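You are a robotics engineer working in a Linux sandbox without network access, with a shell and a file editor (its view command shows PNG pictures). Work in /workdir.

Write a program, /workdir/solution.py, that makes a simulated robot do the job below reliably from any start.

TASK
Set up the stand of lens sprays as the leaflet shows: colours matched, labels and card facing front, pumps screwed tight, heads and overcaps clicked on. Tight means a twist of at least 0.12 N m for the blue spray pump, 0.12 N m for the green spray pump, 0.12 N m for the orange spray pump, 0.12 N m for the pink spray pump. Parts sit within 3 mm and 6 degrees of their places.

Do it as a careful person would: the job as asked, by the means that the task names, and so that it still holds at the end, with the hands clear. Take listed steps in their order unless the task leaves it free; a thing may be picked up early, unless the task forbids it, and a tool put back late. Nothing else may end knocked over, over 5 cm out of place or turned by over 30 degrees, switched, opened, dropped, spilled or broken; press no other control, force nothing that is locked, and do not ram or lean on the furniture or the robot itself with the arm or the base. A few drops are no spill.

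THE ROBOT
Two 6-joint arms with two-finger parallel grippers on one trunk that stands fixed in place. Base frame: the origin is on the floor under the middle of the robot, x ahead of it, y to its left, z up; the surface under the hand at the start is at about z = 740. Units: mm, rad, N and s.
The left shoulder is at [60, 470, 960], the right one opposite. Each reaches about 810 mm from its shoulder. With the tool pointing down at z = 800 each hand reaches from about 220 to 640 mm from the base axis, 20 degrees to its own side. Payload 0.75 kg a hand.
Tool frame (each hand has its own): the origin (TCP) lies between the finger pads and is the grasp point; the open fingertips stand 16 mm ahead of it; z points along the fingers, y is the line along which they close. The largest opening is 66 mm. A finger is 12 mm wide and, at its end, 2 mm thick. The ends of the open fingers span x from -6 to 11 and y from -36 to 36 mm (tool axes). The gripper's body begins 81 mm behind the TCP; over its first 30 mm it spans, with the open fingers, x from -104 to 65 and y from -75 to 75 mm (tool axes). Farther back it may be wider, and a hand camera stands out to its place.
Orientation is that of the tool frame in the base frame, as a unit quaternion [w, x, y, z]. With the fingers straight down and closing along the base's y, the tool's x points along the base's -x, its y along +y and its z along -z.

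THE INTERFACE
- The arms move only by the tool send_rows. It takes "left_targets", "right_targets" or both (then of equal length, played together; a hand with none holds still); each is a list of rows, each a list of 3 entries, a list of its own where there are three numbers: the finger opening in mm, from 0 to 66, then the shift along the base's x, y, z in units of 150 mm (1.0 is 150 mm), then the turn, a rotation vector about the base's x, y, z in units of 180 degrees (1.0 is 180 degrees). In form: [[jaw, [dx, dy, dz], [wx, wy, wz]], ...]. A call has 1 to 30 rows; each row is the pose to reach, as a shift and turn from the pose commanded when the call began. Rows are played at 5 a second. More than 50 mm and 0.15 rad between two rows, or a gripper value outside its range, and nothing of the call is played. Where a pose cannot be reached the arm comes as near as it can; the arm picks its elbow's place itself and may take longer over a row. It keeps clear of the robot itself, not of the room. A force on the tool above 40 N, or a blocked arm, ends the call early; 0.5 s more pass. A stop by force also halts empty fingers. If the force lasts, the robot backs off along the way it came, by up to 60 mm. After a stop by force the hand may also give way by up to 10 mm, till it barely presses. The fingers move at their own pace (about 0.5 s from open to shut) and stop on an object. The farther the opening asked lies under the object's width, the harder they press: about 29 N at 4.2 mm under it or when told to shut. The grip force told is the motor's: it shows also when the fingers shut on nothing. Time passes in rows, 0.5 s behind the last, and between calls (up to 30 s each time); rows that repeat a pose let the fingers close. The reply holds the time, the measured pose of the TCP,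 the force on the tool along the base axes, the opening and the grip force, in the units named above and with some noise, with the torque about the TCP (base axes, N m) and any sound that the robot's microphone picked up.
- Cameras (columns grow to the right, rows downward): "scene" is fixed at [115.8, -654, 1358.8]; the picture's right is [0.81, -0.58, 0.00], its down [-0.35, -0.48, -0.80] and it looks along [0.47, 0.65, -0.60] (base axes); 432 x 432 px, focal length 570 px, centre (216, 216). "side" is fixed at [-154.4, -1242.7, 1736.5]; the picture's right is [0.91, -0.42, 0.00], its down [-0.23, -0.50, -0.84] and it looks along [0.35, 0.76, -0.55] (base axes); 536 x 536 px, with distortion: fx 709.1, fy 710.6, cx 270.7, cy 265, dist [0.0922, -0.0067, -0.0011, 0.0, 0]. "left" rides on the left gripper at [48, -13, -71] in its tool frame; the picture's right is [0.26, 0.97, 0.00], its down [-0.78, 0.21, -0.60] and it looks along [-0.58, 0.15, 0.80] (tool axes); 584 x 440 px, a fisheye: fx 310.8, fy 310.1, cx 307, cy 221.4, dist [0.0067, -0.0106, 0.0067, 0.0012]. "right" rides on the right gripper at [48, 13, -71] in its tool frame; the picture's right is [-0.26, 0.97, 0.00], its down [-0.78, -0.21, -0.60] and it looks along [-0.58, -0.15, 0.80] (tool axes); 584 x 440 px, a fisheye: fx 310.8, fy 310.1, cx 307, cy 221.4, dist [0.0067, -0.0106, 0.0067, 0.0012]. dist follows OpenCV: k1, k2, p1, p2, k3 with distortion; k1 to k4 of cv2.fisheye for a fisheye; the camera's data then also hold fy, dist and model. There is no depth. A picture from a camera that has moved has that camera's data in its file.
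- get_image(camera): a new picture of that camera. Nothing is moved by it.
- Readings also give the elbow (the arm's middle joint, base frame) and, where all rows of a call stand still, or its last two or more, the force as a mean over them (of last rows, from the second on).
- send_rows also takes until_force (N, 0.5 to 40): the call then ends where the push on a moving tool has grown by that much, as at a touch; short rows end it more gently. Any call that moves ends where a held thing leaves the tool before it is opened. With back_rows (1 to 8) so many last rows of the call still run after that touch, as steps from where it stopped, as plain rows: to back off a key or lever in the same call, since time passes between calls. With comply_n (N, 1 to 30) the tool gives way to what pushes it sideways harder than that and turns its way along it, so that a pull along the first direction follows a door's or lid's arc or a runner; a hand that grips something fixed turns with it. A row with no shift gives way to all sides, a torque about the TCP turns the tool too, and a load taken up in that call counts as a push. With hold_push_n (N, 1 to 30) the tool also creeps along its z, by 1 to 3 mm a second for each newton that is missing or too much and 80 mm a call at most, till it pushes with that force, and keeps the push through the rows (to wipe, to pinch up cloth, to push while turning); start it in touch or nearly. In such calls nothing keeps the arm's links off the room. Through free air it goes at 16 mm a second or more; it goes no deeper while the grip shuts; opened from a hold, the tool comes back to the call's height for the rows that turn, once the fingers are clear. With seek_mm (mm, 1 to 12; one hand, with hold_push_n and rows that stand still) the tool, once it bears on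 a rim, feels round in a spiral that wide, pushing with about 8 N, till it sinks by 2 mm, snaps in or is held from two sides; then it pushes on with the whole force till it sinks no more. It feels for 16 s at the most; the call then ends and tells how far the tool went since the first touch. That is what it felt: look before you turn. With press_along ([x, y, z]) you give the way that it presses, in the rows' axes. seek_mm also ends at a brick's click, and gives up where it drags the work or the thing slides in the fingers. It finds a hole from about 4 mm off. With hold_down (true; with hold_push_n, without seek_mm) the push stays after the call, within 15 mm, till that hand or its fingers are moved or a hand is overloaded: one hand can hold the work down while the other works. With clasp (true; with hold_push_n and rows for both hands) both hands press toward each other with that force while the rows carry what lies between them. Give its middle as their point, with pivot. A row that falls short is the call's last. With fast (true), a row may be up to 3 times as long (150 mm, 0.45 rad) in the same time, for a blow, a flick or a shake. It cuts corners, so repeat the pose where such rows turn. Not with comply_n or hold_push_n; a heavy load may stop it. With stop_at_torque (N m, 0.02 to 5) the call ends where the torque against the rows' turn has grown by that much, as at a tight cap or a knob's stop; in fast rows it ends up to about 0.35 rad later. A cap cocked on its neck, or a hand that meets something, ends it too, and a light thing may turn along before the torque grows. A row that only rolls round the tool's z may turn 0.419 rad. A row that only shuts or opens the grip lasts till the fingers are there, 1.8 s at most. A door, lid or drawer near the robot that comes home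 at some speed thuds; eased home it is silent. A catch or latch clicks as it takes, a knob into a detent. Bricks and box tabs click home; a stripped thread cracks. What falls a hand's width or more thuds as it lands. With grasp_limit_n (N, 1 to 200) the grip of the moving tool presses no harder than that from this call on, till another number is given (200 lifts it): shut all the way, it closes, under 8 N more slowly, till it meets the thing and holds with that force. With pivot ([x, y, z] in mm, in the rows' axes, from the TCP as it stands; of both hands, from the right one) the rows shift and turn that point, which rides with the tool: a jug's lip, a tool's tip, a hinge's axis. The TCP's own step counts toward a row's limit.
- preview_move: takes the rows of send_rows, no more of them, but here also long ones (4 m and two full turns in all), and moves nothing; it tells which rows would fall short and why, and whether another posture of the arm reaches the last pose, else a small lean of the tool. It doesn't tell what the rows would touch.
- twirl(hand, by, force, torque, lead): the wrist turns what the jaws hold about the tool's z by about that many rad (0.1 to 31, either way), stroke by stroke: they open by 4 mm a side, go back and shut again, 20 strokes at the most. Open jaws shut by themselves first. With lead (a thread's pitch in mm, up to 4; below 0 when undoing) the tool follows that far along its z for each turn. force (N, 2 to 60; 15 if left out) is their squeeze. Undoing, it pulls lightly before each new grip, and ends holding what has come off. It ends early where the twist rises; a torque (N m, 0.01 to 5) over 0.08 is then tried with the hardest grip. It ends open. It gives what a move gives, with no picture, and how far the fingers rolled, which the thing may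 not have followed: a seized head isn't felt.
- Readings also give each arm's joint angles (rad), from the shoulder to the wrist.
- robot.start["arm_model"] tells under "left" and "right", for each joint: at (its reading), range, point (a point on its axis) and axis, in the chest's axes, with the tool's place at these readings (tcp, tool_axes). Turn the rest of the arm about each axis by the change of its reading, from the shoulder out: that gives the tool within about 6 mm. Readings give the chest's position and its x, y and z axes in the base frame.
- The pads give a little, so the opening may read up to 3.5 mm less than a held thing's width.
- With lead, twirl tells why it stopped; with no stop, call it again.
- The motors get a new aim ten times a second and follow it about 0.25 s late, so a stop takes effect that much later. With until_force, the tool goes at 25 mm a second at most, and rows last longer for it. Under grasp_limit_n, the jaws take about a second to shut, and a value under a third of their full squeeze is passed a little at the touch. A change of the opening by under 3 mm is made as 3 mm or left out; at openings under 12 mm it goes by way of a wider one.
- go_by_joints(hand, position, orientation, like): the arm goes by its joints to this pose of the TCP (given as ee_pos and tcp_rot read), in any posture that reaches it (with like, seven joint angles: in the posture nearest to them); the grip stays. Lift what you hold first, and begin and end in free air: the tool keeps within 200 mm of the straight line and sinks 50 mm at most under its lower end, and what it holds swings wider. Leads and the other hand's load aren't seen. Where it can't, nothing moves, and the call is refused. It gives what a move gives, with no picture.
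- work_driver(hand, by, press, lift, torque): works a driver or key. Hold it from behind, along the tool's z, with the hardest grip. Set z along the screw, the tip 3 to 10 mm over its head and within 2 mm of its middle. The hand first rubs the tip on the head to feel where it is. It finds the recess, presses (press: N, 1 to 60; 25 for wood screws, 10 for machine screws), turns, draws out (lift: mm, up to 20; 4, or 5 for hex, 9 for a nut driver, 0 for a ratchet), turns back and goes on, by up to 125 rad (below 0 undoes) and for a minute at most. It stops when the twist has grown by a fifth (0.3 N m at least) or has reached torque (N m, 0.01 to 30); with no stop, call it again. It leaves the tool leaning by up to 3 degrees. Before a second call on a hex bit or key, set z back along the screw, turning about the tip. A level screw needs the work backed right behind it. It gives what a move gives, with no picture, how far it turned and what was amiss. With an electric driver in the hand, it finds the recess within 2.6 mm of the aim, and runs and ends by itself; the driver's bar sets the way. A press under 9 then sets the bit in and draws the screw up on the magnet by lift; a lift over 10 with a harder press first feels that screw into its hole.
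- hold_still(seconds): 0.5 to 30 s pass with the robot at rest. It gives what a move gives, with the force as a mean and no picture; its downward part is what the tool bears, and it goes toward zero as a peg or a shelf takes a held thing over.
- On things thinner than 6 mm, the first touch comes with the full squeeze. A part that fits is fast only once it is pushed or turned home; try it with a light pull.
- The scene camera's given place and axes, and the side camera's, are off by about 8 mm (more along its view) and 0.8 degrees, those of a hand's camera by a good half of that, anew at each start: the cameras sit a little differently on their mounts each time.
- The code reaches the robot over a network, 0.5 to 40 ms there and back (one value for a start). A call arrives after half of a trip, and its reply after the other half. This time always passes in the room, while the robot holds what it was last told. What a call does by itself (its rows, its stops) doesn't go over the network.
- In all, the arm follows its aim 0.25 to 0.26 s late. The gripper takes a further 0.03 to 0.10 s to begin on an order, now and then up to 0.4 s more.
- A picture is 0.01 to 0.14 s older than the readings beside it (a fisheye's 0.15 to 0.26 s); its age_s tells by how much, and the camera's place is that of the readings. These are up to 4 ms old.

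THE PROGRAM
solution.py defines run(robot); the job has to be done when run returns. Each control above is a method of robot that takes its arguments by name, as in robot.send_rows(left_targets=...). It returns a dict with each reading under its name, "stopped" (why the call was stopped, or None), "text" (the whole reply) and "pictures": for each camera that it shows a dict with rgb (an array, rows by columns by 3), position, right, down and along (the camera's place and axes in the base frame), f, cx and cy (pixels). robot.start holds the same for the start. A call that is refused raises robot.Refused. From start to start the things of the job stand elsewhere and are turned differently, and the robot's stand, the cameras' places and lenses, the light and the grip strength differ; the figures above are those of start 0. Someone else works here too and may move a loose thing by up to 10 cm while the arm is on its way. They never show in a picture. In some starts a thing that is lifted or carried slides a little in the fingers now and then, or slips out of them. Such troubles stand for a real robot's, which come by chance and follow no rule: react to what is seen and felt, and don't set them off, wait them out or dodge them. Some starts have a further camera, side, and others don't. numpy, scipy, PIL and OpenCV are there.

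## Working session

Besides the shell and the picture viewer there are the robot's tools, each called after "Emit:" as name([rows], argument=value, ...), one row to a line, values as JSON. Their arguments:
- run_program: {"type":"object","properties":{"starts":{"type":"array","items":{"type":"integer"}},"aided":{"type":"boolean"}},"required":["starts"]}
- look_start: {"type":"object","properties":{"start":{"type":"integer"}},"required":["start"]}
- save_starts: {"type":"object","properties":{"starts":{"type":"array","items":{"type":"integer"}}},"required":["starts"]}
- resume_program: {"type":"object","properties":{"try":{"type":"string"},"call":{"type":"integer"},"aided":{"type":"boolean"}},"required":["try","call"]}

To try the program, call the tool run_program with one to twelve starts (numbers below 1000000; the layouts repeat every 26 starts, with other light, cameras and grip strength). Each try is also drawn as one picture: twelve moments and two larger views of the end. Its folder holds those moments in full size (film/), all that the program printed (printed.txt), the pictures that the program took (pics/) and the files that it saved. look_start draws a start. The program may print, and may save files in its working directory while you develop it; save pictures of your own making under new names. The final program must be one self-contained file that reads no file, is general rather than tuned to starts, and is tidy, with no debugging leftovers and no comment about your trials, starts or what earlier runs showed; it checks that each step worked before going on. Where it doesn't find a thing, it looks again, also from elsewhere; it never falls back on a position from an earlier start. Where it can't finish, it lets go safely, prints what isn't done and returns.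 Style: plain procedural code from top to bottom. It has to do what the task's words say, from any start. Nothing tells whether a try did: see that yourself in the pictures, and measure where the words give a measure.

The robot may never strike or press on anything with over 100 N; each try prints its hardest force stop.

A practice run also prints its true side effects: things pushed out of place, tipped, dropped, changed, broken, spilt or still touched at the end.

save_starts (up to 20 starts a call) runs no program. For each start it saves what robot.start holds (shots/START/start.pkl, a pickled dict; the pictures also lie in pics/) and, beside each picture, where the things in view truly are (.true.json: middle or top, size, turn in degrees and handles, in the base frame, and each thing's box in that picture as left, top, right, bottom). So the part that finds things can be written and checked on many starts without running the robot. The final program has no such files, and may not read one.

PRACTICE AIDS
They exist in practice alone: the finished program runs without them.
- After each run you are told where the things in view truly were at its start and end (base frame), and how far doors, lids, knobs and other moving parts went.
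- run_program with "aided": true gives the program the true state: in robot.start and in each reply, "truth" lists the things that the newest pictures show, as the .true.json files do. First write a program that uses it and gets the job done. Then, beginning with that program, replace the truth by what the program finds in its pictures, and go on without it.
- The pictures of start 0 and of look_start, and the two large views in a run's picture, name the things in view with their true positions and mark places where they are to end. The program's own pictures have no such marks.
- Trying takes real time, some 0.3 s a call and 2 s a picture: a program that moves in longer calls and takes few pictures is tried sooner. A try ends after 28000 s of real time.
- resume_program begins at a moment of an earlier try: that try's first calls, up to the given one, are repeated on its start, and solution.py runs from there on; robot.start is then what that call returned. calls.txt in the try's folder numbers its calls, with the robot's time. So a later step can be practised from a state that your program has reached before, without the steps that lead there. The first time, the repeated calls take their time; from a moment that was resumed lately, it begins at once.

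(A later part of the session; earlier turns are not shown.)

View /workdir/runs/031_start181/film.png

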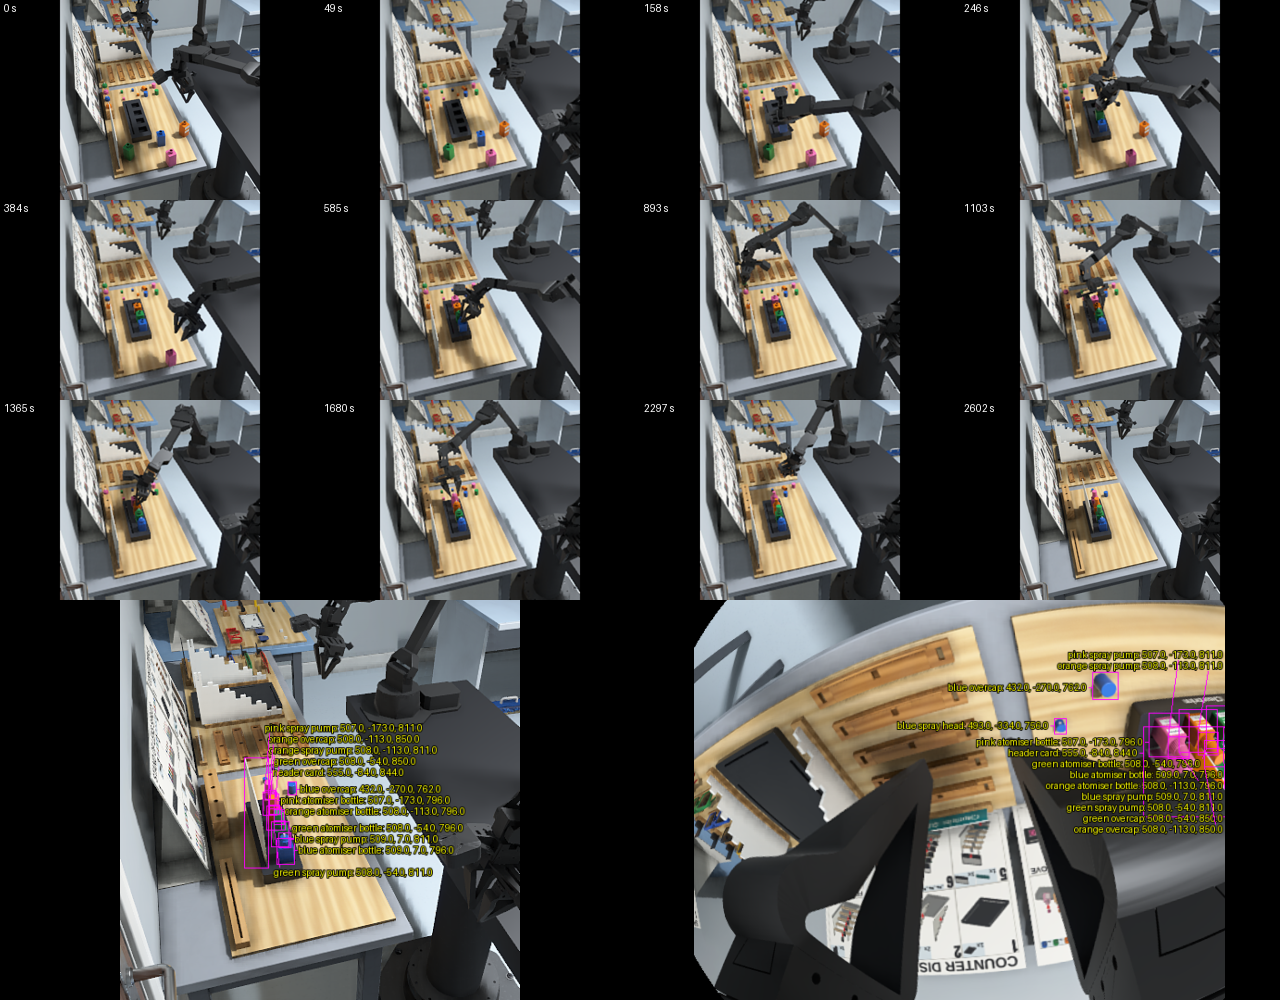

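```bash
cd /workdir && cat src/i_ops.py
```

```text
# ---------------------------------------------------------------- taking and setting down

GRIP = {"bottle": 20, "pump": 20, "head": 200, "cap": 200, "card": 200}
TIPS = {"bottle": (0.35, 0.7, 1.05), "pump": (0.35, 0.7), "head": (0.3,), "cap": (0.35,), "card": (0.15, 0.3)}
# narrow places on a thing's way down: its height over the seat there, the height on the thing of the
# part that has to enter, the height to go on to, and how low and how near the middle it is once through
GATES = {"bottle": [(20, 0, -5, 5, 4)], "pump": [(62, -50, 15, 57, 7), (12, 0, -1, 9, 3.5)],
         "head": [(6.9, 0, -2, 5.6, 3.4)], "cap": [(22.2, 0, 8, 14, 5)]}


def fit_resting(thing, views, wide=4.0, high=1.5):
    """Measures where a thing rests; what it sits on is measured first, with all things on it at their seats."""
    if thing.get("base"):
        fit_resting(thing["base"], views, *((1.0, 0.7) if thing["base"].get("base") else (3.0, 2.0)))
    elif thing["kind"] == "stand":
        thing["pose"] = moved(thing["pose"], 0.3 * (the("mat")["pose"] - thing["pose"])[2, 3] * UP)
        for rider in riders(thing):
            rider["pose"] = rider["base"]["pose"] @ rider["seat"]
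    b = thing["pose"]
    lean, yaw = 0.02 * (thing["kind"] == "card"), (0.04 if thing["kind"] in HOLDS else 0.006) * wide * has_heading(thing)
    quality = fit(thing, views, [wide, wide, high, lean, lean, yaw], max(2 * wide, 3))
    note("rest fit", name_of(thing), quality, thing["pose"][:3, 3] - b[:3, 3], rotvec(thing["pose"][:3, :3] @ b[:3, :3].T)[2] / DEG)
    return quality


def has_slipped_out(thing):
    return opening(thing["hand"]) < thing["width"] - max(1.2, 0.2 * thing["width"])


def fit_held(thing, views):
    """Measures how a thing sits in the fingers, which it may have slid, rolled or tipped in."""
    if has_slipped_out(thing):
        raise Failed(f"the {name_of(thing)} has slipped out")
    begin, pad, is_card = thing["pose"], PAD + (0, 0, 8), thing["kind"] == "card"
    swivel = 0.07 * (thing["kind"] in ("head", "bottle") and thing["width"] < 20)
    near, far = ([1.5, 0.4, 1.5, 0.02, 0.05, 0.02], 4), ([4, 0.4, 4, 0.02, 0.2, 0.02], 10)
    if is_card:
        near, far = ([1.5, 1.5, 1.5, 0.012, 0.015, 0.012], 4), ([8, 3, 8, 0.03, 0.08, 0.03], 22)
    rolled = [begin @ pose(rot=turn(2, side * angle)) for angle in (0.25, 0.5, 0.8) for side in (1, -1) if swivel]
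    tipped = [begin @ pose(7 * UP)] + [pose(pad, turn(1, side * angle)) @ pose(-pad) @ begin for angle in TIPS[thing["kind"]] for side in (1, -1)]
    # where to start, how to search, by how much the result has to be better, and the quality that makes the trial needless
    starts = [(begin, far, 0.12, 0.5)] + [(frame, near, 0.12, 0.46) for frame in rolled]
    starts += [(frame, far, 0.12, 0.46) if is_card else (frame, far, 0.2, 0.3) for frame in tipped]
    trials = [(fit(thing, views, *near, swivel), 0.0, thing["pose"])]
    for frame, search, margin, enough in starts:
        if max(trial[0] - trial[1] for trial in trials) < enough:
            thing["pose"] = frame
            trials.append((fit(thing, views, *search, swivel), margin, thing["pose"]))
    quality, _, thing["pose"] = max(trials, key=lambda trial: trial[0] - trial[1])
    note("held fit", name_of(thing), np.array([trial[0] for trial in trials]), thing["pose"][:3, 3] - begin[:3, 3], rotvec(thing["pose"][:3, :3] @ begin[:3, :3].T) / DEG)
    return quality


def grip(hand, force):
    play(hand, [], jaw=0, rest=7, grasp_limit_n=force)
    return opening(hand)


def is_free(hand, tool, jaw=None, margin=8.0):
    return joint_room(hand, tool) > 0 and clearance(hand, tool[None], jaw)[0] > margin


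def close_in(hand, thing, grasp, jaw):
    """Brings the open fingers round a thing, and measures its place on the way."""
    begin, views, is_card = place_of(thing), [], thing["kind"] == "card"
    tool = begin @ grasp
    if is_card:
        stops = [moved(backed_off(tool, 2), -aside * begin[:3, 0]) for aside in (80, 40)] + [backed_off(tool, 1.2)]
    else:
        stops = [backed_off(tool, 2.5), backed_off(tool, 1.2)]
    for stop in [stop for stop in stops if is_free(hand, stop, jaw, 3)] or [backed_off(tool)]:
        travel(hand, moved(stop, (place_of(thing) - begin)[:3, 3]), jaw=jaw)
        views.append(look(hand))
        quality = (fit_held if thing.get("hand") else fit_resting)(thing, views if is_card else views[-1:])
        if quality < 0.18:
            raise Failed(f"the {name_of(thing)} is not where it was")
    slide(hand, moved(backed_off(place_of(thing) @ grasp, 0.3), 8 * UP), pace=12, rest=1)
    if not is_card and fit_resting(thing, [views[-1], look(hand)], 2) < 0.6 * quality:
        raise Failed(f"the {name_of(thing)} is no longer where it was")
    slide(hand, moved(place_of(thing) @ grasp, 4 * UP), pace=6)
    descend(hand, place_of(thing) @ grasp, PAD + (0, 0, 10), within=0.8)


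def take(thing, plan):
    """Grips a thing as planned; from the other hand, if that one holds it."""
    hand, kind, giver, askew = plan["hand"], thing["kind"], thing.get("hand"), plan["askew"]
    if not giver:
        park(OTHER[hand])
    close_in(hand, thing, plan["take"], plan["width"] + (32 if askew else 26 if kind == "card" else 12))
    in_hand, home = inverse(tool_pose(hand)) @ place_of(thing), place_of(thing)
    if askew and not is_upright(thing):
        lever = home[:3, 2] * np.clip(3 * (plan["spot"] - SHAPES[kind][0]["middle"])[2], -28, 28)
        drive(hand, line_to(hand, moved(tool_pose(hand), np.sin(askew) * np.cross(UP, turn(2, askew) @ lever)), 3), pace=3)
    width = grip(hand, 12 if askew and kind == "card" else GRIP[kind])
    note("width", width, STATE["reading"][hand + "_gripper_force"])
    if not max(plan["width"] - 4, 1) < width < plan["width"] + 2.5 + (45 if kind == "card" else 12) * abs(askew):
        raise Failed(f"the fingers did not close on the {name_of(thing)}")
    thing.update(pose=in_hand, hand=hand, base=None, home=home, error=np.zeros(3), ready=False, width=min(width, plan["width"] - 1))
    centre_in_hand(thing, plan)
    if giver:
        withdraw(giver, 30)
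    elif kind == "card":
        lift_card(thing, askew)
    else:
        lift(hand, LIFT[kind])
        fit_held(thing, [look(hand)])


def lift_card(card, askew):
    """Lifts the card out of its groove till it lies flat between the fingers; if it jams, it is let down again."""
    hand, begin = card["hand"], tool_pose(card["hand"])
    try:
        lift(hand, LIFT["card"], -5 * SIDE[hand] * bool(askew) * card["home"][:3, 1])
        while opening(hand) > 5 and (place_of(card) - card["home"])[2, 3] < 70:
            lift(hand, 20)
    except Failed:
        drive(hand, line_to(hand, begin, 3), pace=3)
        let_go(card)
        card.update(pose=card["home"], sure=False)
        raise
    if askew:
        grip(hand, GRIP["card"])
        note("width", opening(hand))
        fit_held(card, watch(OTHER[hand], apply(place_of(card), [60 * UP, 150 * UP]), [card], toward=FRONT + 0.5 * UP, away=270))


def centre_in_hand(thing, plan):
    """The closing fingers centre a thing between them and square it to their faces."""
    nominal, now = inverse(plan["grasp"]), thing["pose"]
    contact = apply(plan["grasp"], PAD + (0, 0, 8))
    rot = turn(1, rotvec(now[:3, :3] @ nominal[:3, :3].T)[1]) @ nominal[:3, :3]
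    thing["pose"] = thing["gripped"] = pose(apply(now, contact) * (1, 0, 1) + (0, PAD[1], 0) - rot @ contact, rot)


def withdraw(hand, jaw):
    """Opens the fingers and backs off as far as there is room."""
    set_jaw(hand, jaw)
    for tool in [backed_off(tool_pose(hand), share) for share in (1.3, 1, 0.6)] + [moved(tool_pose(hand), 25 * UP)]:
        if joint_room(hand, tool) > -0.05:
            return slide(hand, tool, pace=8, rest=1)


def make_room(hand):
    """Parks the other hand, if it is empty and can get away."""
    try:
        if not load_of(OTHER[hand]):
            park(OTHER[hand])
    except Failed as trouble:
        print(trouble)


def let_go(thing, base=None):
    hand = thing["hand"]
    if base:
        make_room(hand)
    drive(hand, [joints(hand)], pace=4)
    thing.update(pose=place_of(thing), hand=None)
    if base:
        seat_on(thing, base, inverse(base["pose"]) @ thing["pose"])
    withdraw(hand, thing["width"] + (22 if thing["kind"] == "card" else 12))
    return hand


def tool_for(thing, goal, height=0.0):
    return moved(goal @ inverse(thing["pose"]), height * UP)


def best_goal(thing, goals, height=20.0):
    """Of several goals for a held thing, the one that its hand reaches best; a head faces as nearly to the front as it can."""
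    hand, tools = thing["hand"], tool_for(thing, np.reshape(goals, (-1, 4, 4)))
    room = np.minimum(joint_room(hand, tools), joint_room(hand, moved(tools, height * UP)))
    gap = np.full(len(tools), -np.inf)
    if (room > -0.08).any():
        gap[room > -0.08] = clearance(hand, tools[room > -0.08], opening(hand) + 10, loaded=False, alone=True)
    if not (gap > -2).any():
        raise Failed(f"the {name_of(thing)} cannot be brought to its place as it is held")
    reach = solve_joints(hand, tools)[:, 2]
    facing = np.array(goals)[:, :3, 0] @ the("stand")["pose"][:3, 0] * (thing["kind"] == "head")
    return goals[np.argmax(np.minimum(gap, 4) + 8 * np.minimum(room, 0.3) + 3 * np.minimum(reach, 1.2) + 60 * facing * (room > 0))]


def set_down(thing, goal, depth=0.0):
    """Sets a held thing down on the mat, or into a hole of some depth."""
    hand = thing["hand"]
    make_room(hand)
    travel(hand, tool_for(thing, goal, depth + 22))
    fit_held(thing, [look(hand)])
    slide(hand, tool_for(thing, goal, depth + 9), pace=6)
    descend(hand, tool_for(thing, goal), apply(thing["pose"], -depth * UP), depth or 4, -6, 3, 0.6 if depth else 2)
    let_go(thing)
    thing["pose"] = pose(thing["pose"][:3, 3], goal[:3, :3])
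    if fit_resting(thing, [look(hand)], 3, 2) < 0.28:
        thing["sure"] = False


def line_up(thing, base, seat, rot, height):
    """Brings a held thing right over its seat on a base, as the hand's camera sees both."""
    hand = thing["hand"]
    above = tool_for(thing, pose(apply(base["pose"], seat), rot), height + 15)
    back = moved(above, 6 * UP - 28 * unit(above[:3, 2] * (1, 1, 0)))
    travel(hand, back if is_free(hand, back, margin=3) else moved(above, 10 * UP))
    views = [look(hand)]
    fit_held(thing, views)
    fit_resting(base, views, *((1, 1) if base.get("base") else (3, 2)))
    goal = best_goal(thing, [pose(apply(base["pose"], seat), rot)], height)
    slide(hand, tool_for(thing, goal, height + 15), pace=10, rest=1)
    return goal


def stand_by(thing, base, point, sinking):
    """Brings the free hand's camera to the side of a held thing; tells whether it sees a point from there."""
    hand, watcher = thing["hand"], OTHER[thing["hand"]]
    tool = tool_pose(hand)
    across = tool[:3, 1] * np.sign(tool[:3, 1] @ (shoulder(watcher) - point))
    return not load_of(watcher) and watch(watcher, np.array([point, point + 10 * UP]), [thing, base],
                                          [{"eye": tool @ STATE["lens"][hand]["mount"]}], across + 0.5 * UP, 130, sinking) != []


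def look_from_side(thing, base, seat, tip, sight):
    """Measures with the other hand's camera by how much the holding hand's camera errs, mostly along its line of sight."""
    side, poses = look(OTHER[thing["hand"]]), [(other, other["pose"]) for other in STATE["things"].values()]
    point, place, in_stand = apply(place_of(thing), tip), apply(base["pose"], seat), not base.get("base")
    base_quality = fit_resting(base, [side], *((5, 2.5) if in_stand else (1, 1)))
    common, held, trials = apply(base["pose"], seat) - place, thing["pose"], []
    for guess in [common + thing["error"]] + [0 * UP] * in_stand:
        thing["pose"] = moved(held, guess @ tool_pose(thing["hand"])[:3, :3])
        trials.append((fit(thing, [side], [2, 2, 2, 0.015, 0.015, 0.015], 6), apply(place_of(thing), tip) - point - common))
    (quality, shift), other_sight = max(trials, key=lambda trial: trial[0]), unit(point - side["eye"][:3, 3])
    for other, frame in poses:
        other["pose"] = frame
    if min(quality, base_quality) > 0.28:
        own = (0.5 if in_stand else 0.05) * np.eye(3) + 16 * np.outer(sight, sight)
        thing["error"] = own @ np.linalg.solve(own + 0.5 * np.eye(3) + 16 * np.outer(other_sight, other_sight), shift)
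    note("  side", min(quality, base_quality), shift, "angle", np.arccos(sight @ other_sight) / DEG, "error", thing["error"])
    if in_stand and norm(thing["error"]) > 3.5:
        put(base, moved(base["pose"], -thing["error"]))
        thing["error"] = np.zeros(3)


def seen_goal(thing, base, seat, rot, tip, watched):
    """A held thing's goal as the cameras show it."""
    view = look(thing["hand"])
    if fit_held(thing, [view]) < 0.13:
        raise Failed(f"the {name_of(thing)} is not seen in the hand")
    if fit_resting(base, [view], *((1, 1) if base.get("base") else (2, 2))) < 0.15 and best_views(base, [view]):
        raise Failed(f"the {name_of(base)} is not where it was")
    if watched:
        look_from_side(thing, base, seat, tip, unit(apply(place_of(thing), tip) - view["eye"][:3, 3]))
    return pose(apply(base["pose"], seat) - thing["error"], rot)


def press(hand, limit, rigid=np.inf):
    """Leans down with the fingertips by steps of a few newtons till a snap is heard, and eases off.

    It ends at a limit of force, or at a lower one on a thing that does not yield.
    """
    begin = apply(tool_pose(hand), FINGERTIP)
    for _ in range(16):
        force, gone = np.array(STATE["reading"][hand + "_wrist_force"]), apply(tool_pose(hand), FINGERTIP) - begin
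        if STATE["snaps"] or force[2] > (limit if gone[2] < -0.8 else min(limit, rigid)) or norm(force) > 35 or norm(gone) > 12:
            break
        push = jacobian(hand, joints(hand), begin)[:3].T @ (-(3.5 if norm(force) < 27 else 1.8) * UP) / STIFFNESS
        play(hand, [STATE["aim"][hand] + push], pace=3, rest=2)
        note("   press", apply(tool_pose(hand), FINGERTIP) - begin, STATE["reading"][hand + "_mean force"])
    drive(hand, [joints(hand)], pace=6)
    return force[2]


def pass_gate(thing, base, seat, goal, gate, watched, aside):
    """Centres a held thing just over a gate and lowers it; returns its goal and whether it got through."""
    hand, (entry, tip, lowest, passed, near) = thing["hand"], gate
    for _ in range(5):
        descend(hand, tool_for(thing, moved(goal, aside)), apply(thing["pose"], tip * UP), entry, entry + 3.5)
        goal = seen_goal(thing, base, seat, goal[:3, :3], tip * UP, watched)
        miss = miss_at(hand, tool_for(thing, moved(goal, aside)), apply(thing["pose"], tip * UP), entry)
        note("  MISS", name_of(thing), miss[:2], (place_of(thing) - goal)[2, 3], miss[3:] / DEG)
        over = (place_of(thing) - goal)[2, 3] - entry
        if norm(miss[3:]) > 3.5 * DEG or norm(miss[:2]) > (2.5 if -1.5 < over < 1 else 5):
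            lift(hand, 9)
            slide(hand, tool_for(thing, best_goal(thing, [goal], entry), entry + 12), pace=8)
        elif norm(miss[:2]) < 1.5 or over < -1:
            break
    for rubbed in (False, True):
        height = descend(hand, tool_for(thing, moved(goal, aside)), apply(thing["pose"], tip * UP), entry, lowest, min(entry / 3, 4))
        if STATE["snaps"]:
            return goal, True
        if height > lowest + 1 or thing["kind"] in ("head", "cap"):
            goal = seen_goal(thing, base, seat, goal[:3, :3], tip * UP, watched)
        miss = (place_of(thing) - goal)[:3, 3]
        note("  DOWN", name_of(thing), miss, STATE["reading"][hand + "_wrist_force"])
        inside = miss[2] < passed and norm(miss[:2]) < (near if miss[2] < passed - 1.4 else near / 2)
        if inside and (thing["kind"] != "head" or takes_stem(thing, base, goal, watched)):
            return goal, True
        if not rubbed and not tip and miss[2] > entry - 5:
            if not rub(hand, tool_for(thing, goal), thing["pose"][:3, 3]) and thing["kind"] in ("bottle", "pump"):
                break
    return goal, False


def takes_stem(head, pump, goal, watched):
    """Presses a held head; tells whether it snaps on or is at least well down the stem."""
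    press(head["hand"], 24, 14.5)
    if STATE["snaps"]:
        return True
    miss = (place_of(head) - seen_goal(head, pump, SEATS["head"], goal[:3, :3], 0 * UP, watched))[:3, 3]
    note("PRESSED", name_of(head), miss)
    return miss[2] < 3.6 and norm(miss[:2]) < 2


def insert(thing, base, seat, rot):
    """Lowers a held thing through its gates to a seat on a base; where it bears on a rim, it is lifted and tried anew."""
    hand, gates = thing["hand"], GATES[thing["kind"]]
    goal = line_up(thing, base, seat, rot, gates[0][0])
    watched = stand_by(thing, base, goal[:3, 3] + gates[-1][0] * UP, gates[0][0] + 15)
    note("WATCHED", watched)
    goal = seen_goal(thing, base, seat, goal[:3, :3], gates[0][1] * UP, watched)
    ahead = unit(tool_pose(hand)[:3, 2] * (1, 1, 0))
    for gate in gates:
        for along, across in ((0, 0), (0, 0), (1, 0), (-1, 0), (0, 1), (0, -1)):
            goal, through = pass_gate(thing, base, seat, goal, gate, watched, along * ahead + across * np.cross(UP, ahead))
            if through or not draw_out(thing, gate[0] + 8 - (place_of(thing) - goal)[2, 3]):
                break
            slide(hand, tool_for(thing, goal, gate[0] + 11), pace=6)
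        else:
            raise Failed(f"the {name_of(thing)} does not go into its place")


def pick_up(thing, goals):
    """Takes a thing in a grasp that suits one of its goals; where none does, it is set down on the way."""
    for stops in range(6):
        if thing.get("hand") and thing["ready"]:
            return
        if not thing["sure"]:
            inspect(thing)
        stations, fallen = way_stations(thing), thing["kind"] == "head" and not is_upright(thing)
        if not thing["sure"]:
            plan = plan_move(thing, [frame for frame in stations if norm(rotvec(frame[:3, :3] @ thing["pose"][:3, :3].T)) > 1])
        elif fallen:
            plan, thing["sure"] = plan_move(thing, [frame for frame in stations if frame[2, 2] > 0.9], stations), False
        else:
            plan = plan_move(thing, goals, stations, makeshift=(6 if stops else 16) * (thing["kind"] == "head"))
        if plan is None:
            raise Failed(f"no way is found to move the {name_of(thing)}")
        note("PLAN", name_of(thing), STATE["dbg"])
        take(thing, plan)
        thing["ready"] = plan["last"] and thing["sure"]
        if not thing["ready"]:
            set_down(thing, plan["goal"])
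    raise Failed(f"the {name_of(thing)} could not be taken the right way round")


# ---------------------------------------------------------------- mishaps

def base_under(load):
    """The bottle or the pump on which a held part belongs, if the part is right over it."""
    base = STATE["things"].get(("bottle" if load["kind"] == "pump" else "pump", load["colour"]))
    if load["kind"] in SEATS and base and (np.abs(place_of(load)[:3, 3] - apply(base["pose"], SEATS[load["kind"]])) < (10, 10, 24)).all():
        return base
    return None


def has_come_along(bottle, shift, view):
    """Whether a picture shows a bottle shifted rather than at rest."""
    rest, qualities = bottle["pose"], []
    for frame in (moved(rest, shift), rest):
        put(bottle, frame)
        qualities.append(fit(bottle, [view], [1, 1, 1, 0.02, 0.02, 0.02], 3))
    put(bottle, rest)
    note("ALONG", np.array(qualities), shift)
    return qualities[0] > qualities[1] + 0.08


def draw_out(load, height):
    """Lifts a held thing and tells whether it came free; if its bottle comes along, both are let down again."""
    hand, begin, engaged = load["hand"], place_of(load), base_under(load)
    if not STATE["snaps"]:
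        lift(hand, 12 if engaged else max(height, 6))
    shift = (place_of(load) - begin)[:3, 3]
    if STATE["snaps"] or (engaged and has_come_along(the("bottle", load["colour"]), shift, look(hand))):
        drive(hand, line_to(hand, tool_for(load, begin), 3), pace=3)
        return False
    if height > shift[2] + 5:
        lift(hand, height - shift[2])
    return True


def put_aside(load):
    """Sets a held thing down where it can be taken anew: a pump in its rack, anything else on the mat."""
    if load["kind"] == "pump" and load["home"][2, 2] > 0.9:
        return set_down(load, best_goal(load, turned(load["home"], 15), LIFT["pump"]), 50)
    rot = place_of(load)[:3, :3]
    try:
        goal = best_goal(load, [moved(station, up * UP) for station in way_stations(load) for up in (0, 4)])
    except Failed:
        goal = best_goal(load, [resting(load["kind"], spot + 10 * UP, turn(2, yaw * DEG) @ rot)
                                for spot in free_spots(load) for yaw in range(0, 360, 30)])
    set_down(load, goal)


def recover(keep):
    """Frees the hands after a mishap; the card stays held, and if asked, so does a part that is held right."""
    for hand in sorted(HANDS, key=lambda hand: load_of(hand) is None):
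        load = load_of(hand)
        if load and has_slipped_out(load):
            base = base_under(load)
            load.update(pose=place_of(load), hand=None, sure=False)
            set_jaw(hand, load["width"] + 12)
            if base:
                seat_on(load, base, pose(SEATS[load["kind"]] + 3 * UP))
            elif load["kind"] != "card":
                load["pose"] = moved(load["pose"], (MAT_TOP + 15 - middle_of(load)[2]) * UP)
                STATE["things"].pop((load["kind"], load["colour"]))
        elif load:
            points, base = apply(place_of(load), outer_points(load)), base_under(load)
            height = next((up for up in range(0, 100, 8) if gaps(points + up * UP, 0, (load,)).min() > 5), 0)
            if height and not draw_out(load, height + 6):
                let_go(load, base)
        if not load_of(hand) and clearance(hand, tool_pose(hand)[None], alone=True)[0] < 10:
            withdraw(hand, max(opening(hand) + 12, STATE["jaw"][hand]))
    for load in filter(None, map(load_of, HANDS)):
        if load["kind"] != "card" and not (keep and load["ready"]):
            put_aside(load)
    check_stand()


def attempt(step, thing, tries=4):
    """Does a step on a thing, if need be several times; tells whether it worked."""
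    STATE["snaps"], worked = thing.get("snaps", 0), False
    for left in range(tries)[::-1]:
        try:
            step(thing)
            worked = True
            break
        except Failed as trouble:
            print(f"{name_of(thing)}: {trouble}")
            note("TROUBLE", step.__name__, BASE[0] + len(TEXTS))
        for _ in range(3):
            try:
                recover(left % 2 == 1)
                break
            except Failed as trouble:
                print(f"while freeing the hands: {trouble}")
        thing["sure"] = bool(thing.get("hand"))
    thing["snaps"], STATE["snaps"] = STATE["snaps"], 0
    return worked
```

```bash
cd /workdir && cat src/g_grasp.py src/h_find.py
```

```text
# ---------------------------------------------------------------- choosing grasps
# A grasp is the tool's pose in the frame of the thing. Where no single grasp serves at both
# ends of a move, the thing is set down on the way and taken anew.

# height on the thing, depth between the fingers, width, step between headings, cost
HOLDS = {"bottle": [(50, 4, 33.5, 90, 0), (48, 18, 33.5, 90, 3), (23, 18, 33.5, 90, 5), (70.5, 10.5, 16.5, 15, 5)],
         "pump": [(9.5, 10, 25, 15, 0)],
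         "head": [(10, 10.5, 13.8, 15, 0), (7, 12.5, 13.8, 90, 20)],
         "cap": [(15, 9, 22, 15, 0)]}
# angles by which the fingers may stand askew to a thing that they cannot reach squarely
ASKEW = {"bottle": (0, -7, 7, -14, 14, -21, 21, -28, 28, -35, 35, -40, 40), "card": (0, -4, 4, -7, 7, -10, -12, -14, -16, -18)}
LIFT = {"bottle": 38, "pump": 72, "head": 22, "cap": 26, "card": 35}


def grasps_for(kind):
    """Grasps with the spots that they hold, their widths, their costs, and the costs of standing far askew.

    A card that is held askew jams in its groove unless the fingers point at its far lower corner.
    """
    found = []
    if kind == "card":
        spots = [(y, 158, np.arange(30, 151, 10)) for y in (0, -60, 60)] + [
            (102, 158, np.arange(10, 61, 5)), (-102, 158, np.arange(120, 171, 5))]
        for y, z, pitches in spots:
            for pitch in pitches * DEG:
                jam = 80 + 500 * np.abs(pitch - np.arctan2(z, y + np.array([110, -110]))).min()
                for rot in aimed(-90 * DEG, pitch, np.array([0, np.pi])):
                    found.append((pose((0, y, z) - rot @ (PAD + (0, 0, 2)), rot), (0, y, z), 3, abs(y) / 15, jam))
    for height, depth, width, step, cost in HOLDS.get(kind, ()):
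        for heading in np.arange(0, 360, step) * DEG:
            for rot in aimed(heading, np.arange(-175, 181, 5 if step == 90 or heading % (np.pi / 2) < 0.01 else 10) * DEG):
                if width > 30 or kind != "bottle" or rot[2, 2] < 0:
                    blind = kind == "head" and rot[0, 0] > -0.55
                    found.append((pose(height * UP - rot @ (PAD + (0, 0, depth)), rot), height * UP, width, cost + 4 * blind, 0))
    return [np.array(column) for column in zip(*found)]


def backed_off(tools, share=1.0):
    """Where the open hand waits before it closes in on a grasp."""
    return moved(tools, share * (14 * UP - 30 * tools[..., :3, 2]))


def is_flipped(tools):
    """Whether the camera is above the fingers, where a held thing hides what is under it."""
    return tools[..., 2, 0] > 0.3


def posture_cost(hand, tools, kind):
    """How awkward tool poses are for taking or setting down; infinite where they can't be had."""
    steep = np.arcsin(np.clip(-tools[..., 2, 2], -1, 1)) / DEG
    fair = (np.abs(tools[..., 2, 1]) < 0.12) & (steep > 28) | (kind == "card")
    room = np.min([joint_room(hand, t) for t in (tools[fair], moved(tools[fair], LIFT[kind] * UP), backed_off(tools[fair]))], 0)
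    cost = np.full(fair.shape, np.inf)
    straight = np.maximum(1 - (solve_joints(hand, tools[fair])[:, 2] - JOINT_LOW[2]) / 0.7, 0)
    cost[fair] = np.where(room > 0, 3 * np.maximum(1 - room / 0.3, 0) ** 2 + 4 * straight ** 2 + 10 * straight ** 6, np.inf)
    return cost + ((steep - 58) / (40 if kind == "card" else 18)) ** 2 + 3 * is_flipped(tools)


def crowding_cost(hand, tools, widths, thing, at_rest):
    """The cost of coming near to other things on the way in and out of grasps."""
    cost = np.zeros(len(tools))
    for width in np.unique(widths):
        own = tools[widths == width]
        ways = np.concatenate([own, backed_off(own, 0.4), backed_off(own)])
        gap = clearance(hand, ways, min(width + (32 if at_rest is None else 12), 66), () if at_rest else (thing,), False,
                        not (at_rest and thing.get("hand")))
        gap = np.minimum(gap.reshape(3, -1).min(0), clearance(hand, moved(own, LIFT[thing["kind"]] * UP), width, (thing,), False, True))
        gap -= 4 * (thing["kind"] == "card")
        cost[widths == width] = np.where(gap > -2, 2 * np.maximum(1 - gap / 4, 0) + 30 * np.maximum(0.5 - gap, 0), np.inf)
    return cost


def resting(kind, place, rot):
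    """The pose of a thing that rests, turned so, with its middle over a place."""
    parts = SHAPES[kind]
    low = min((part["corners"] @ rot.T)[:, 2].min() for part in parts)
    return pose(np.asarray(place) - (rot @ parts[0]["middle"]) * (1, 1, 0) - low * UP, rot)


def free_spots(thing, count=6):
    """Places on the mat with room around them."""
    grid = np.array([(x, y, 0) for x in np.arange(-160, 70, 15) for y in np.arange(-250, 251, 15)], float)
    spots = apply(STATE["things"]["mat", None]["pose"], grid)
    room = gaps(spots + 12 * UP, 0, (thing, STATE["things"]["mat", None]), 90.0)
    merit, chosen = room - 0.12 * np.abs(spots[:, 1]) - 0.1 * np.abs(spots[:, 0] - 400), []
    merit[room < (45 if thing["kind"] == "bottle" else 28)] = -np.inf
    while len(chosen) < count and merit.max() > -np.inf:
        chosen.append(spots[merit.argmax()])
        merit[norm(spots - chosen[-1]) < 75] = -np.inf
    return chosen


def is_upright(thing):
    return place_of(thing)[2, 2] > 0.9


def turned(frame, step):
    """A pose turned about its own z in all steps of so many degrees."""
    return list(frame @ pose(rot=turn(2, np.arange(0, 360, step) * DEG)))


def way_stations(thing):
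    """Poses in which a thing may be set down on the mat on its way."""
    kind, stations = thing["kind"], []
    rots = [] if kind == "pump" else [np.eye(3)]
    if kind == "pump" or not is_upright(thing):
        rots += list(turn(1, np.pi / 2) @ turn(2, np.arange(4) * np.pi / 2))
    for spot in free_spots(thing):
        stations += [resting(kind, spot, turn(2, yaw) @ rot) for rot in rots for yaw in np.arange(0, 360, 30) * DEG]
    return stations


def plan_move(thing, goals, stations=(), hands=HANDS, makeshift=0.0):
    """The first leg of the best way to a goal; all goals but the first cost a makeshift's price on top."""
    kind, frame = thing["kind"], place_of(thing)
    sunk = (resting(kind, on_furniture(middle_of(thing)[None])[0], frame[:3, :3]) - frame)[2, 3]
    frame = moved(frame, sunk * (0 < sunk < 8) * UP)
    askew = np.array((0,) if thing.get("hand") else ASKEW.get(kind, (0,))) * DEG
    first, last = len(askew), len(askew) + len(goals)
    grasps, spots, widths, extra, jam = grasps_for(kind)
    poses = np.array([frame] * first + list(goals) + list(stations))
    tools = poses[:, None] @ grasps
    axes = tools[0, :, :3, 0] if kind == "card" else UP[None]
    tools[:first] = pose(apply(frame, spots), np.array([spin(angle * axes) for angle in askew])) @ moved(tools[0], -apply(frame, spots))
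    cost = np.hstack([posture_cost(hand, tools, kind) + extra / 2 + (0 if hand in hands and not load_of(hand) else np.inf) for hand in HANDS])
    cost[:first] += 36 * np.abs(askew)[:, None] + np.outer(np.maximum(np.abs(askew) - 4 * DEG, 0), np.tile(jam, 2))
    cost[first:last] += 15 * np.tile(is_flipped(tools[first:last]), 2) * (kind in SEATS)
    checked = np.zeros(len(poses), bool)
    while True:
        onward = np.full(len(poses), np.inf)
        onward[first], onward[first + 1:last] = 0, makeshift
        for _ in range(4):
            by_grasp = (cost + onward[:, None]).min(0)
            onward[last:] = (cost[last:] + by_grasp).min(1) + 7
        if not np.isfinite((cost[:first] + by_grasp).min()):
            return None
        rows, columns = [(cost[:first] + by_grasp).min(1).argmin()], []
        while not first <= rows[-1] < last:
            columns.append((cost[rows[-1]] + by_grasp).argmin())
            rows.append((cost[:, columns[-1]] + onward).argmin())
        if checked[rows].all():
            break
        for row in np.array(rows)[~checked[rows]]:
            checked[row] = True
            for hand, own in zip(HANDS, np.split(cost[row], 2)):
                fair = np.isfinite(own)
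                own[fair] += crowding_cost(hand, tools[row, fair], widths[fair], thing, None if 0 < row < first else row == 0)
    number, k = divmod(columns[0], len(grasps))
    STATE["dbg"] = [(HANDS[c // len(grasps)], spots[c % len(grasps)][2 - (kind == "card")], [(np.round(np.array([np.arctan2(t[1, 2], t[0, 2]), np.arcsin(-t[2, 2])]) / DEG).tolist(), "F" * int(t[2, 0] > .3), round(float(cost[r, c]), 1)) for r in rows[i:i + 2] for t in [tools[r, c % len(grasps)]]]) for i, c in enumerate(columns)], round(askew[rows[0]] / DEG)
    return {"hand": HANDS[number], "grasp": grasps[k], "spot": spots[k], "width": widths[k], "askew": askew[rows[0]],
            "take": inverse(frame) @ tools[rows[0], k], "goal": poses[rows[1]], "last": rows[1] < last}




# ---------------------------------------------------------------- finding things
# Colour votes from all pictures give likely places; there each way of resting is tried against
# the colours and then the edges. Label, nozzle and opening tell which way round a thing is.

MAT_TOP = 749.0
SEEN = {"bottle": 0.18, "pump": 0.18, "head": 0.27, "cap": 0.28}
SURVEY = [(300, 330, 950, 0, 100, 0), (420, 340, 940, -35, 80, 25), (490, 210, 970, -35, 55, -25),
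          (470, 60, 960, -15, 60, 35), (400, -30, 960, -45, 70, 0), (370, 30, 930, -30, 95, -25),
          (290, 130, 1010, 5, 75, 20), (270, 0, 930, -15, 105, 40), (400, 170, 930, -5, 85, -50),
          (330, 230, 910, -30, 60, 0), (430, 270, 1010, 0, 95, 0)]


def lattice(*axes):
    return np.stack(np.meshgrid(*axes, indexing="ij"), -1).reshape(-1, len(axes)).astype(float)


def ring(radius, count=12):
    return radius * turn(2, np.arange(count) * 2 * np.pi / count)[:, :, 0]


# points on a mark, points beside it, the way it faces, and the least contrast of a white mark (below 0: of a dark hollow)
LABEL = (lattice([-16.7], [-9, -3, 3, 9], [27, 33, 49, 56]), lattice([-16.7], [-9, 0, 9], [14, 19]), FRONT, 0.36)
NOZZLE = (lattice([-6.8], [-0.8, 0, 0.8], [8.7, 9.5, 10.3]),
          np.array([(-5.4, -3.9, 9), (-6.4, 4, 9), (-5.4, -3.9, 7), (-6.4, 4, 7), (-6.6, 0, 4.5)]), FRONT, 0.2)
SOCKET = (ring(1.1), ring(4.3), -UP, -0.3)
MOUTH = (np.vstack([ring(3.3), ring(6), ring(8.3)]), ring(10.5), -UP, -0.3)
MARKS = {"bottle": [LABEL], "pump": [], "head": [SOCKET, NOZZLE], "cap": [MOUTH]}


def name_of(thing):
    return " ".join(filter(None, (thing["colour"], thing["kind"])))


def middle_of(thing):
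    return apply(place_of(thing), SHAPES[thing["kind"]][0]["middle"])


def has_heading(thing):
    return thing["kind"] not in ("pump", "cap") or abs(place_of(thing)[2, 2]) < 0.9


def survey():
    """Takes pictures from many postures and calibrates arms and cameras with them."""
    views = []
    for hand in HANDS:
        park(OTHER[hand])
        side, own = -SIDE[hand], []
        for x, y, z, heading, pitch, roll in SURVEY:
            travel(hand, pose((x, side * y - 30 * (side < 0), z), aimed(side * heading * DEG, pitch * DEG, side * roll * DEG)))
            own.append(look(hand))
        find_mount(hand, own)
        views += own
    for view in views:
        place_view(view, STATE["offset"][view["hand"]], STATE["mount"][view["hand"]])
    calibrate(views)
    return views


def on_furniture(points):
    """The places on table, mat, stand or rack that lie under points."""
    floor = np.full(len(points), -np.inf)
    for kind in FIXED:
        frame = STATE["things"][kind, None]["pose"]
        for part in SHAPES[kind]:
            local = apply(inverse(frame), points) * (1, 1, 0) + part["middle"] * UP
            inside = (local @ part["planes"][:, :3].T + part["planes"][:, 3]).max(1) < 0
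            floor[inside] = np.maximum(floor[inside], frame[2, 3] + part["corners"][:, 2].max())
    return np.c_[points[:, :2], floor]


def painted(view, points, paint):
    pixels = project(view, points)
    return likeness(sample(view["rgb"], pixels), paint) * in_picture(view, pixels)


def votes(views, points, paint):
    """The share of the pictures with a clear sight of each point that show a paint there."""
    shown = np.array([in_picture(view, project(view, points)) & in_sight(view, points, paint=paint) for view in views])
    return (shown * [painted(view, points, paint) for view in views]).sum(0) / (shown.sum(0) + 0.15 * len(views) ** 0.7)


def best_views(thing, views, count=7):
    """The nearest pictures that show most of a thing."""
    points, merits = outer_points(thing), []
    for view in views:
        own = apply(place_of(thing, view), points)
        share = (in_picture(view, project(view, own), 4) & in_sight(view, own, [thing])).mean()
        merits.append(share ** 2 / norm(own.mean(0) - view["eye"][:3, 3]) * (share > 0.3))
    return [views[k] for k in np.argsort(merits)[::-1][:count] if merits[k] > 0]


def colour_match(thing, views, frames=None):
    """For poses of a thing: the share of it that shows in its colour, and that of its surroundings."""
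    parts = [part for part in SHAPES[thing["kind"]] if part["paint"] == "own"]
    points = np.vstack([part["corners"][::5] for part in parts])
    middle, half = (points.min(0) + points.max(0)) / 2, np.ptp(points, axis=0) / 2
    shells = [middle + (points - middle) * (1 + grow / half) for grow in (-1.8, 3.5)]
    sums = np.zeros((2, 1 if frames is None else len(frames), 2))
    for view in views:
        own = place_of(thing, view)[None] if frames is None else frames
        for total, shell in zip(sums, shells):
            world = apply(own, shell).reshape(-1, 3)
            shown = in_picture(view, project(view, world))
            if len(own) == 1:
                shown &= in_sight(view, world, [thing], paint=thing["colour"])
            total += np.stack([painted(view, world, thing["colour"]) * shown, shown], 1).reshape(len(own), -1, 2).sum(1)
    return sums[..., 0] / (sums[..., 1] + 0.15 * len(points))


def mark_shown(thing, mark, views, frame):
    """How strongly the pictures speak for (above 0) or against a thing's mark being where a pose has it."""
    total, (on, beside, facing, least) = 0.0, mark
    for view in views:
        world, sight = apply(frame, np.vstack([on, beside])), view["eye"][:3, 3] - apply(frame, on.mean(0))
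        weight = np.clip(unit(sight) @ frame[:3, :3] @ facing - 0.15, 0, 0.45) * min(700 / norm(sight), 4)
        if weight and in_picture(view, project(view, world)).all() and in_sight(view, world, [thing]).all():
            rgb = sample(view["rgb"], project(view, world)) + 12.0
            inner, outer = np.split(np.log(rgb.min(1)) if least > 0 else -np.log(rgb.max(1)), [len(on)])
            contrast = (inner.mean() if least > 0 else np.percentile(inner, 80)) - np.median(outer)
            total += weight * np.clip((contrast - abs(least)) / 0.22, -1, 1.5)
    return total


def orient(thing, views):
    """Turns a thing the way round that its marks show; returns the way to look from if that is in doubt."""
    middle = SHAPES[thing["kind"]][0]["middle"]
    for mark in MARKS[thing["kind"]]:
        if mark is NOZZLE and not is_upright(thing):
            break
        rots = turn(0, np.array([0, np.pi])) if mark[3] < 0 else turn(2, np.arange(0, 360, 90 if mark is LABEL else 10) * DEG)
        frames = thing["pose"] @ pose(middle - rots @ middle, rots)
        shown = np.array([mark_shown(thing, mark, views, frame) for frame in frames])
        facings, best = frames[:, :3, :3] @ mark[2], shown.argmax()
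        rivals = np.where(facings @ facings[best] < 0.6, shown, -np.inf)
        thing["pose"] = frames[best]
        STATE["dbg"] = (shown[best], rivals.max())
        if shown[best] - rivals.max() < 1 or shown[best] < (0.5 if mark is NOZZLE else -0.5):
            unsure = (shown > shown[best] - 1) & (facings[:, 2] > -0.5)
            return facings[np.argmax(np.where(unsure, -np.abs(shown) - 0.2 * facings[:, 0], -np.inf))]
    return None


def resting_turns(kind, raised):
    yaws = turn(2, np.arange(0, 360, 15) * DEG)
    standing, lying = {"bottle": (6, 24), "pump": (1, 0) if raised else (0, 24), "head": (1, 12), "cap": (1, 12)}[kind]
    return np.vstack([yaws[:standing], yaws[:lying] @ turn(1, -np.pi / 2)])


def likely_spots(kind, colour, views):
    """The middles of the patches on the furniture that most pictures show in a colour."""
    grid = lattice(np.arange(-225, 285, 3.5), np.arange(-330, 325, 3.5), [0])
    behind_leaflet = (grid[:, 0] > 200) & (grid[:, 1] < 65)
    grid = on_furniture(apply(the("mat")["pose"], grid[~behind_leaflet]))
    grid = grid[grid[:, 2] < MAT_TOP + (40 if kind == "bottle" else 70)]
    grid = grid[np.argsort(-sum(painted(view, grid + 5 * UP, colour) for view in views))[:2500]]
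    score, spots = votes(views, grid + 5 * UP, colour), []
    while len(spots) < 15 and score.max() > 0.35:
        peak = grid[score.argmax()]
        near = (norm(grid - peak) < 45) & (score > 0.6 * score.max()) & (grid[:, 2] == peak[2])
        blob = connected_components(norm(grid[near, None] - grid[near]) < 6)[1]
        spots.append(grid[near][blob == blob[score[near].argmax()]].mean(0))
        score[norm(grid - peak) < 22] = 0
    return spots


def likely_poses(kind, colour, views):
    """For each way of resting, the poses that match the colours best, with the pictures that show them."""
    tried = [[], [], [], []]
    for spot in likely_spots(kind, colour, views):
        raised = spot[2] > MAT_TOP + 40
        frames = np.array([pose(spot, rot) if kind == "pump" and raised else resting(kind, spot, rot)
                           for rot in resting_turns(kind, raised)])
        thing = {"kind": kind, "colour": colour, "pose": frames[0]}
        seen = best_views(thing, views, 5)
        shifts = lattice([-2, -1, 0, 1, 2], [-2, -1, 0, 1, 2], [0]) * (5 if kind == "bottle" else 2.5)
        trials = moved(frames[:, None], shifts).reshape(-1, 4, 4)
        inner, outer = colour_match(thing, seen, trials)
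        merit = (inner - 0.6 * outer) * (0.8 if raised != (kind == "pump") else 1)
        if kind == "pump" and not raised and seen:
            tube = apply(trials, lattice([0], [0], np.arange(-45, -4, 5))).reshape(-1, 3)
            merit += 0.6 * inner * np.mean([painted(view, tube, "white") for view in seen], 0).reshape(len(trials), -1).mean(1)
        ways = np.where(trials[:, 2, 2] > 0.9, 3, np.digitize(trials[:, 0, 2], (-0.6, 0.6)) * (kind == "head"))
        for way, poses in enumerate(tried):
            own = np.where(ways == way, merit, -1)
            poses += [(own.max(), trials[own.argmax()], seen)] * int(own.max() > 0.2)
    return [trial[1:] for poses in tried for trial in sorted(poses, key=lambda trial: -trial[0])[:3]]


def find(sought, views):
    """Looks for a loose thing in pictures; tells whether it is found. Pumps and heads mostly stand."""
    kind, colour, found = sought["kind"], sought["colour"], []
    doubt = {"pump": 0.12, "head": 0.12 if "home" in sought else 0.3}.get(kind, 0)
    STATE["things"].pop((kind, colour), None)
    STATE["dbg"] = []
    for frame, seen in likely_poses(kind, colour, views) if views else ():
        thing = {"kind": kind, "colour": colour, "pose": frame}
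        lying = not is_upright(thing)
        yaw = 0.5 if lying and kind == "head" else 0.2 * has_heading(thing)
        edges = fit(thing, seen, [4, 4, 1.5, 0, 0, yaw]) - doubt * lying
        inner, outer = colour_match(thing, seen)[:, 0]
        found.append((edges + inner - 0.6 * outer, edges > 0.2 and inner > 0.55 and edges + inner > 0.9, thing["pose"]))
        STATE["dbg"] = sorted(STATE["dbg"] + [np.array([found[-1][0], edges, inner, outer])], key=lambda f: -f[0])[:2]
    _, good, frame = max(found, key=lambda trial: trial[0], default=(0, False, None))
    if good:
        STATE["things"][kind, colour] = sought
        sought.update(pose=frame, hand=None, base=None)
    return good


def view_of(points, things=(), earlier=(), toward=None, away=150):
    """A list of one picture of points by the free hand that is better placed for it, or of none."""
    views = []
    for hand in sorted(HANDS, key=lambda hand: norm(shoulder(hand) - points[0])):
        if not views and not load_of(hand):
            make_room(hand)
            views = watch(hand, points, things, earlier, toward, away)
    return views


def search(thing, views):
    """Looks over ever more of the table, outward from where a thing was thought to be, till it is found."""
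    spots = on_furniture(apply(the("mat")["pose"], lattice(np.arange(-200, 270, 30), np.arange(-300, 301, 30), [0])))
    spots = spots[spots[:, 2] < MAT_TOP + 70] + 10 * UP
    spots = spots[gaps(spots, 0) > 0]
    spots = spots[np.argsort(norm(spots - middle_of(thing)))]
    for _ in range(25):
        for view in views:
            spots = spots[~(in_picture(view, project(view, spots), 20) & in_sight(view, spots) & (norm(spots - view["eye"][:3, 3]) < 400))]
        if not len(spots):
            break
        new, spots = view_of(spots[:1], toward=UP, away=250), spots[1:]
        views += new
        if new and find(thing, views):
            return
    raise Failed(f"the {name_of(thing)} is not found")


def is_still_there(thing):
    """Looks at a thing's place from up to three sides."""
    views, spray = [], [part for part in STATE["things"].values() if part["colour"] == thing["colour"]]
    for _ in range(3):
        views += view_of(middle_of(thing)[None], spray, views, away=180)
        if fit_resting(thing, views[-1:], 3, 3) > SEEN[thing["kind"]] + 0.03:
            return True
    return False


def fit_card(card, views, frames):
    """Measures where the card stands, starting from each of some poses."""
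    trials = []
    for frame in frames:
        for search in (([2, 2, 2, 0.02, 0.03, 0.005], 5), ([3, 6, 6, 0.05, 0.06, 0.005], 20)):
            card["pose"] = frame
            trials.append((fit(card, views, *search) * (0.9 if trials else 1), card["pose"]))
    quality, card["pose"] = max(trials, key=lambda trial: trial[0])
    note("card fit", np.array([trial[0] for trial in trials]))
    return quality


def find_card(card):
    """Looks for the card in the holder and in the stand, first where it was nearer."""
    frames = [the("holder")["pose"] @ pose(GROOVE), the("stand")["pose"] @ pose(SLOT)]
    for frame in sorted(frames, key=lambda frame: norm((frame - card["pose"])[:3, 3])):
        before, views = card["pose"], []
        for side in (-0.6, 0.6):
            views += view_of(apply(frame, [110 * UP, 160 * UP]), [card], views, (-1, side, 0.7), 270)
        if fit_card(card, views, [frame, moved(frame, 9 * UP)]) > 0.25:
            return
        card["pose"] = before
    raise Failed("the card is not found")


def inspect(thing):
    """Makes sure by fresh pictures where a thing is and which way round."""
    thing["sure"] = bool(thing.get("base")) and is_still_there(thing)
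    if thing["sure"]:
        return
    views, toward = [], None
    for _ in range(5):
        views += view_of(middle_of(thing)[None], [thing], views, toward, 150 if views else 220)
        if not find(thing, views):
            search(thing, views)
        toward, asked = orient(thing, views), toward
        note("inspect", name_of(thing), middle_of(thing), thing["pose"][:3, 0], thing["pose"][2, 2], toward, STATE["dbg"])
        thing["sure"] = toward is None
        if (thing["sure"] or (asked is not None and toward @ asked > 0.9)) and len(best_views(thing, views)) > 1:
            break
    fit_resting(thing, best_views(thing, views), 2)


def find_stand(stand, views):
    """Looks for the dark block that is the stand; tells whether it is found."""
    STATE["things"].pop(("stand", None), None)
    xs, ys = np.arange(330, 740, 5), np.arange(-330, 330, 5)
    dark = votes(views, lattice(xs, ys, [MAT_TOP + 30]), "dark").reshape(len(xs), len(ys)).astype(np.float32)
    STATE["things"]["stand", None], before, trials = stand, stand["pose"], []
    for yaw in np.arange(-45, 46, 3) * DEG:
        local = np.abs(lattice(np.arange(-160, 161, 5), np.arange(-170, 171, 5), [0]) @ turn(2, yaw))[:, :2] - (45, 135)
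        inside, around = local.max(1) < 0, np.abs(local.max(1) - 18) < 12
        match = cv2.filter2D(dark, -1, (inside / inside.sum() - around / around.sum()).reshape(65, -1))
        i, j = np.unravel_index(match.argmax(), match.shape)
        trials.append((match.max(), xs[i], ys[j], yaw))
    match, x, y, yaw = max(trials)
    put(stand, pose((x, y, before[2, 3]), turn(2, yaw)))
    if match > 0.25 and fit(stand, best_views(stand, views, 10), [6, 6, 2, 0, 0, 0.04], 12) > 0.15:
        return True
    put(stand, before)
    return False


def check_stand():
    """Looks whether the stand is where it was, and finds it anew if not."""
    stand, views = the("stand"), []
    for side in (0, -1, 1):
        views += view_of(middle_of(stand)[None] + 20 * UP, [stand] + riders(stand), toward=(-0.5, 0.7 * side, 1), away=270)
        if not views or fit_resting(stand, views, 4, 2) > 0.25:
            return
    find_stand(stand, views)


def find_kit(views):
    """Finds the stand, and with it the mat and the fixtures; then the card in its holder."""
    stand = {"kind": "stand", "colour": None, "pose": pose(MAT_TOP * UP)}
    if not find_stand(stand, views):
        raise Failed("the stand is not found")
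    STATE["things"].update({(kind, None): dict(stand, kind=kind) for kind in FIXED})
    card = {"kind": "card", "colour": None, "pose": stand["pose"] @ pose(GROOVE)}
    card["sure"] = fit(card, best_views(card, views, 8), [4, 4, 2, 0, 0.05, 0.02]) > 0.2
    STATE["things"]["card", None] = card


def find_all(views):
    """Finds the kit and its parts; a part that is not found is first sought where its kind is kept."""
    find_kit(views)
    kept = {"bottle": GROOVE + (70, 0, 0), "pump": (115, -165, 56), "cap": (-110, -220, 0), "head": (0, -220, 0)}
    parts = {(kind, colour): {"kind": kind, "colour": colour, "pose": the("mat")["pose"] @ pose(place), "sure": False}
             for kind, place in kept.items() for colour in COLOURS}
    for thing in [thing for thing in parts.values() if find(thing, views)]:
        seen = best_views(thing, views)
        thing["sure"] = orient(thing, views) is None and len(seen) > 2
        fit(thing, seen, [2, 2, 1.5, 0, 0, 0.1 * has_heading(thing)], 4)
    for key, thing in parts.items():
        if key not in STATE["things"]:
            attempt(inspect, thing, 1)
    return parts
```

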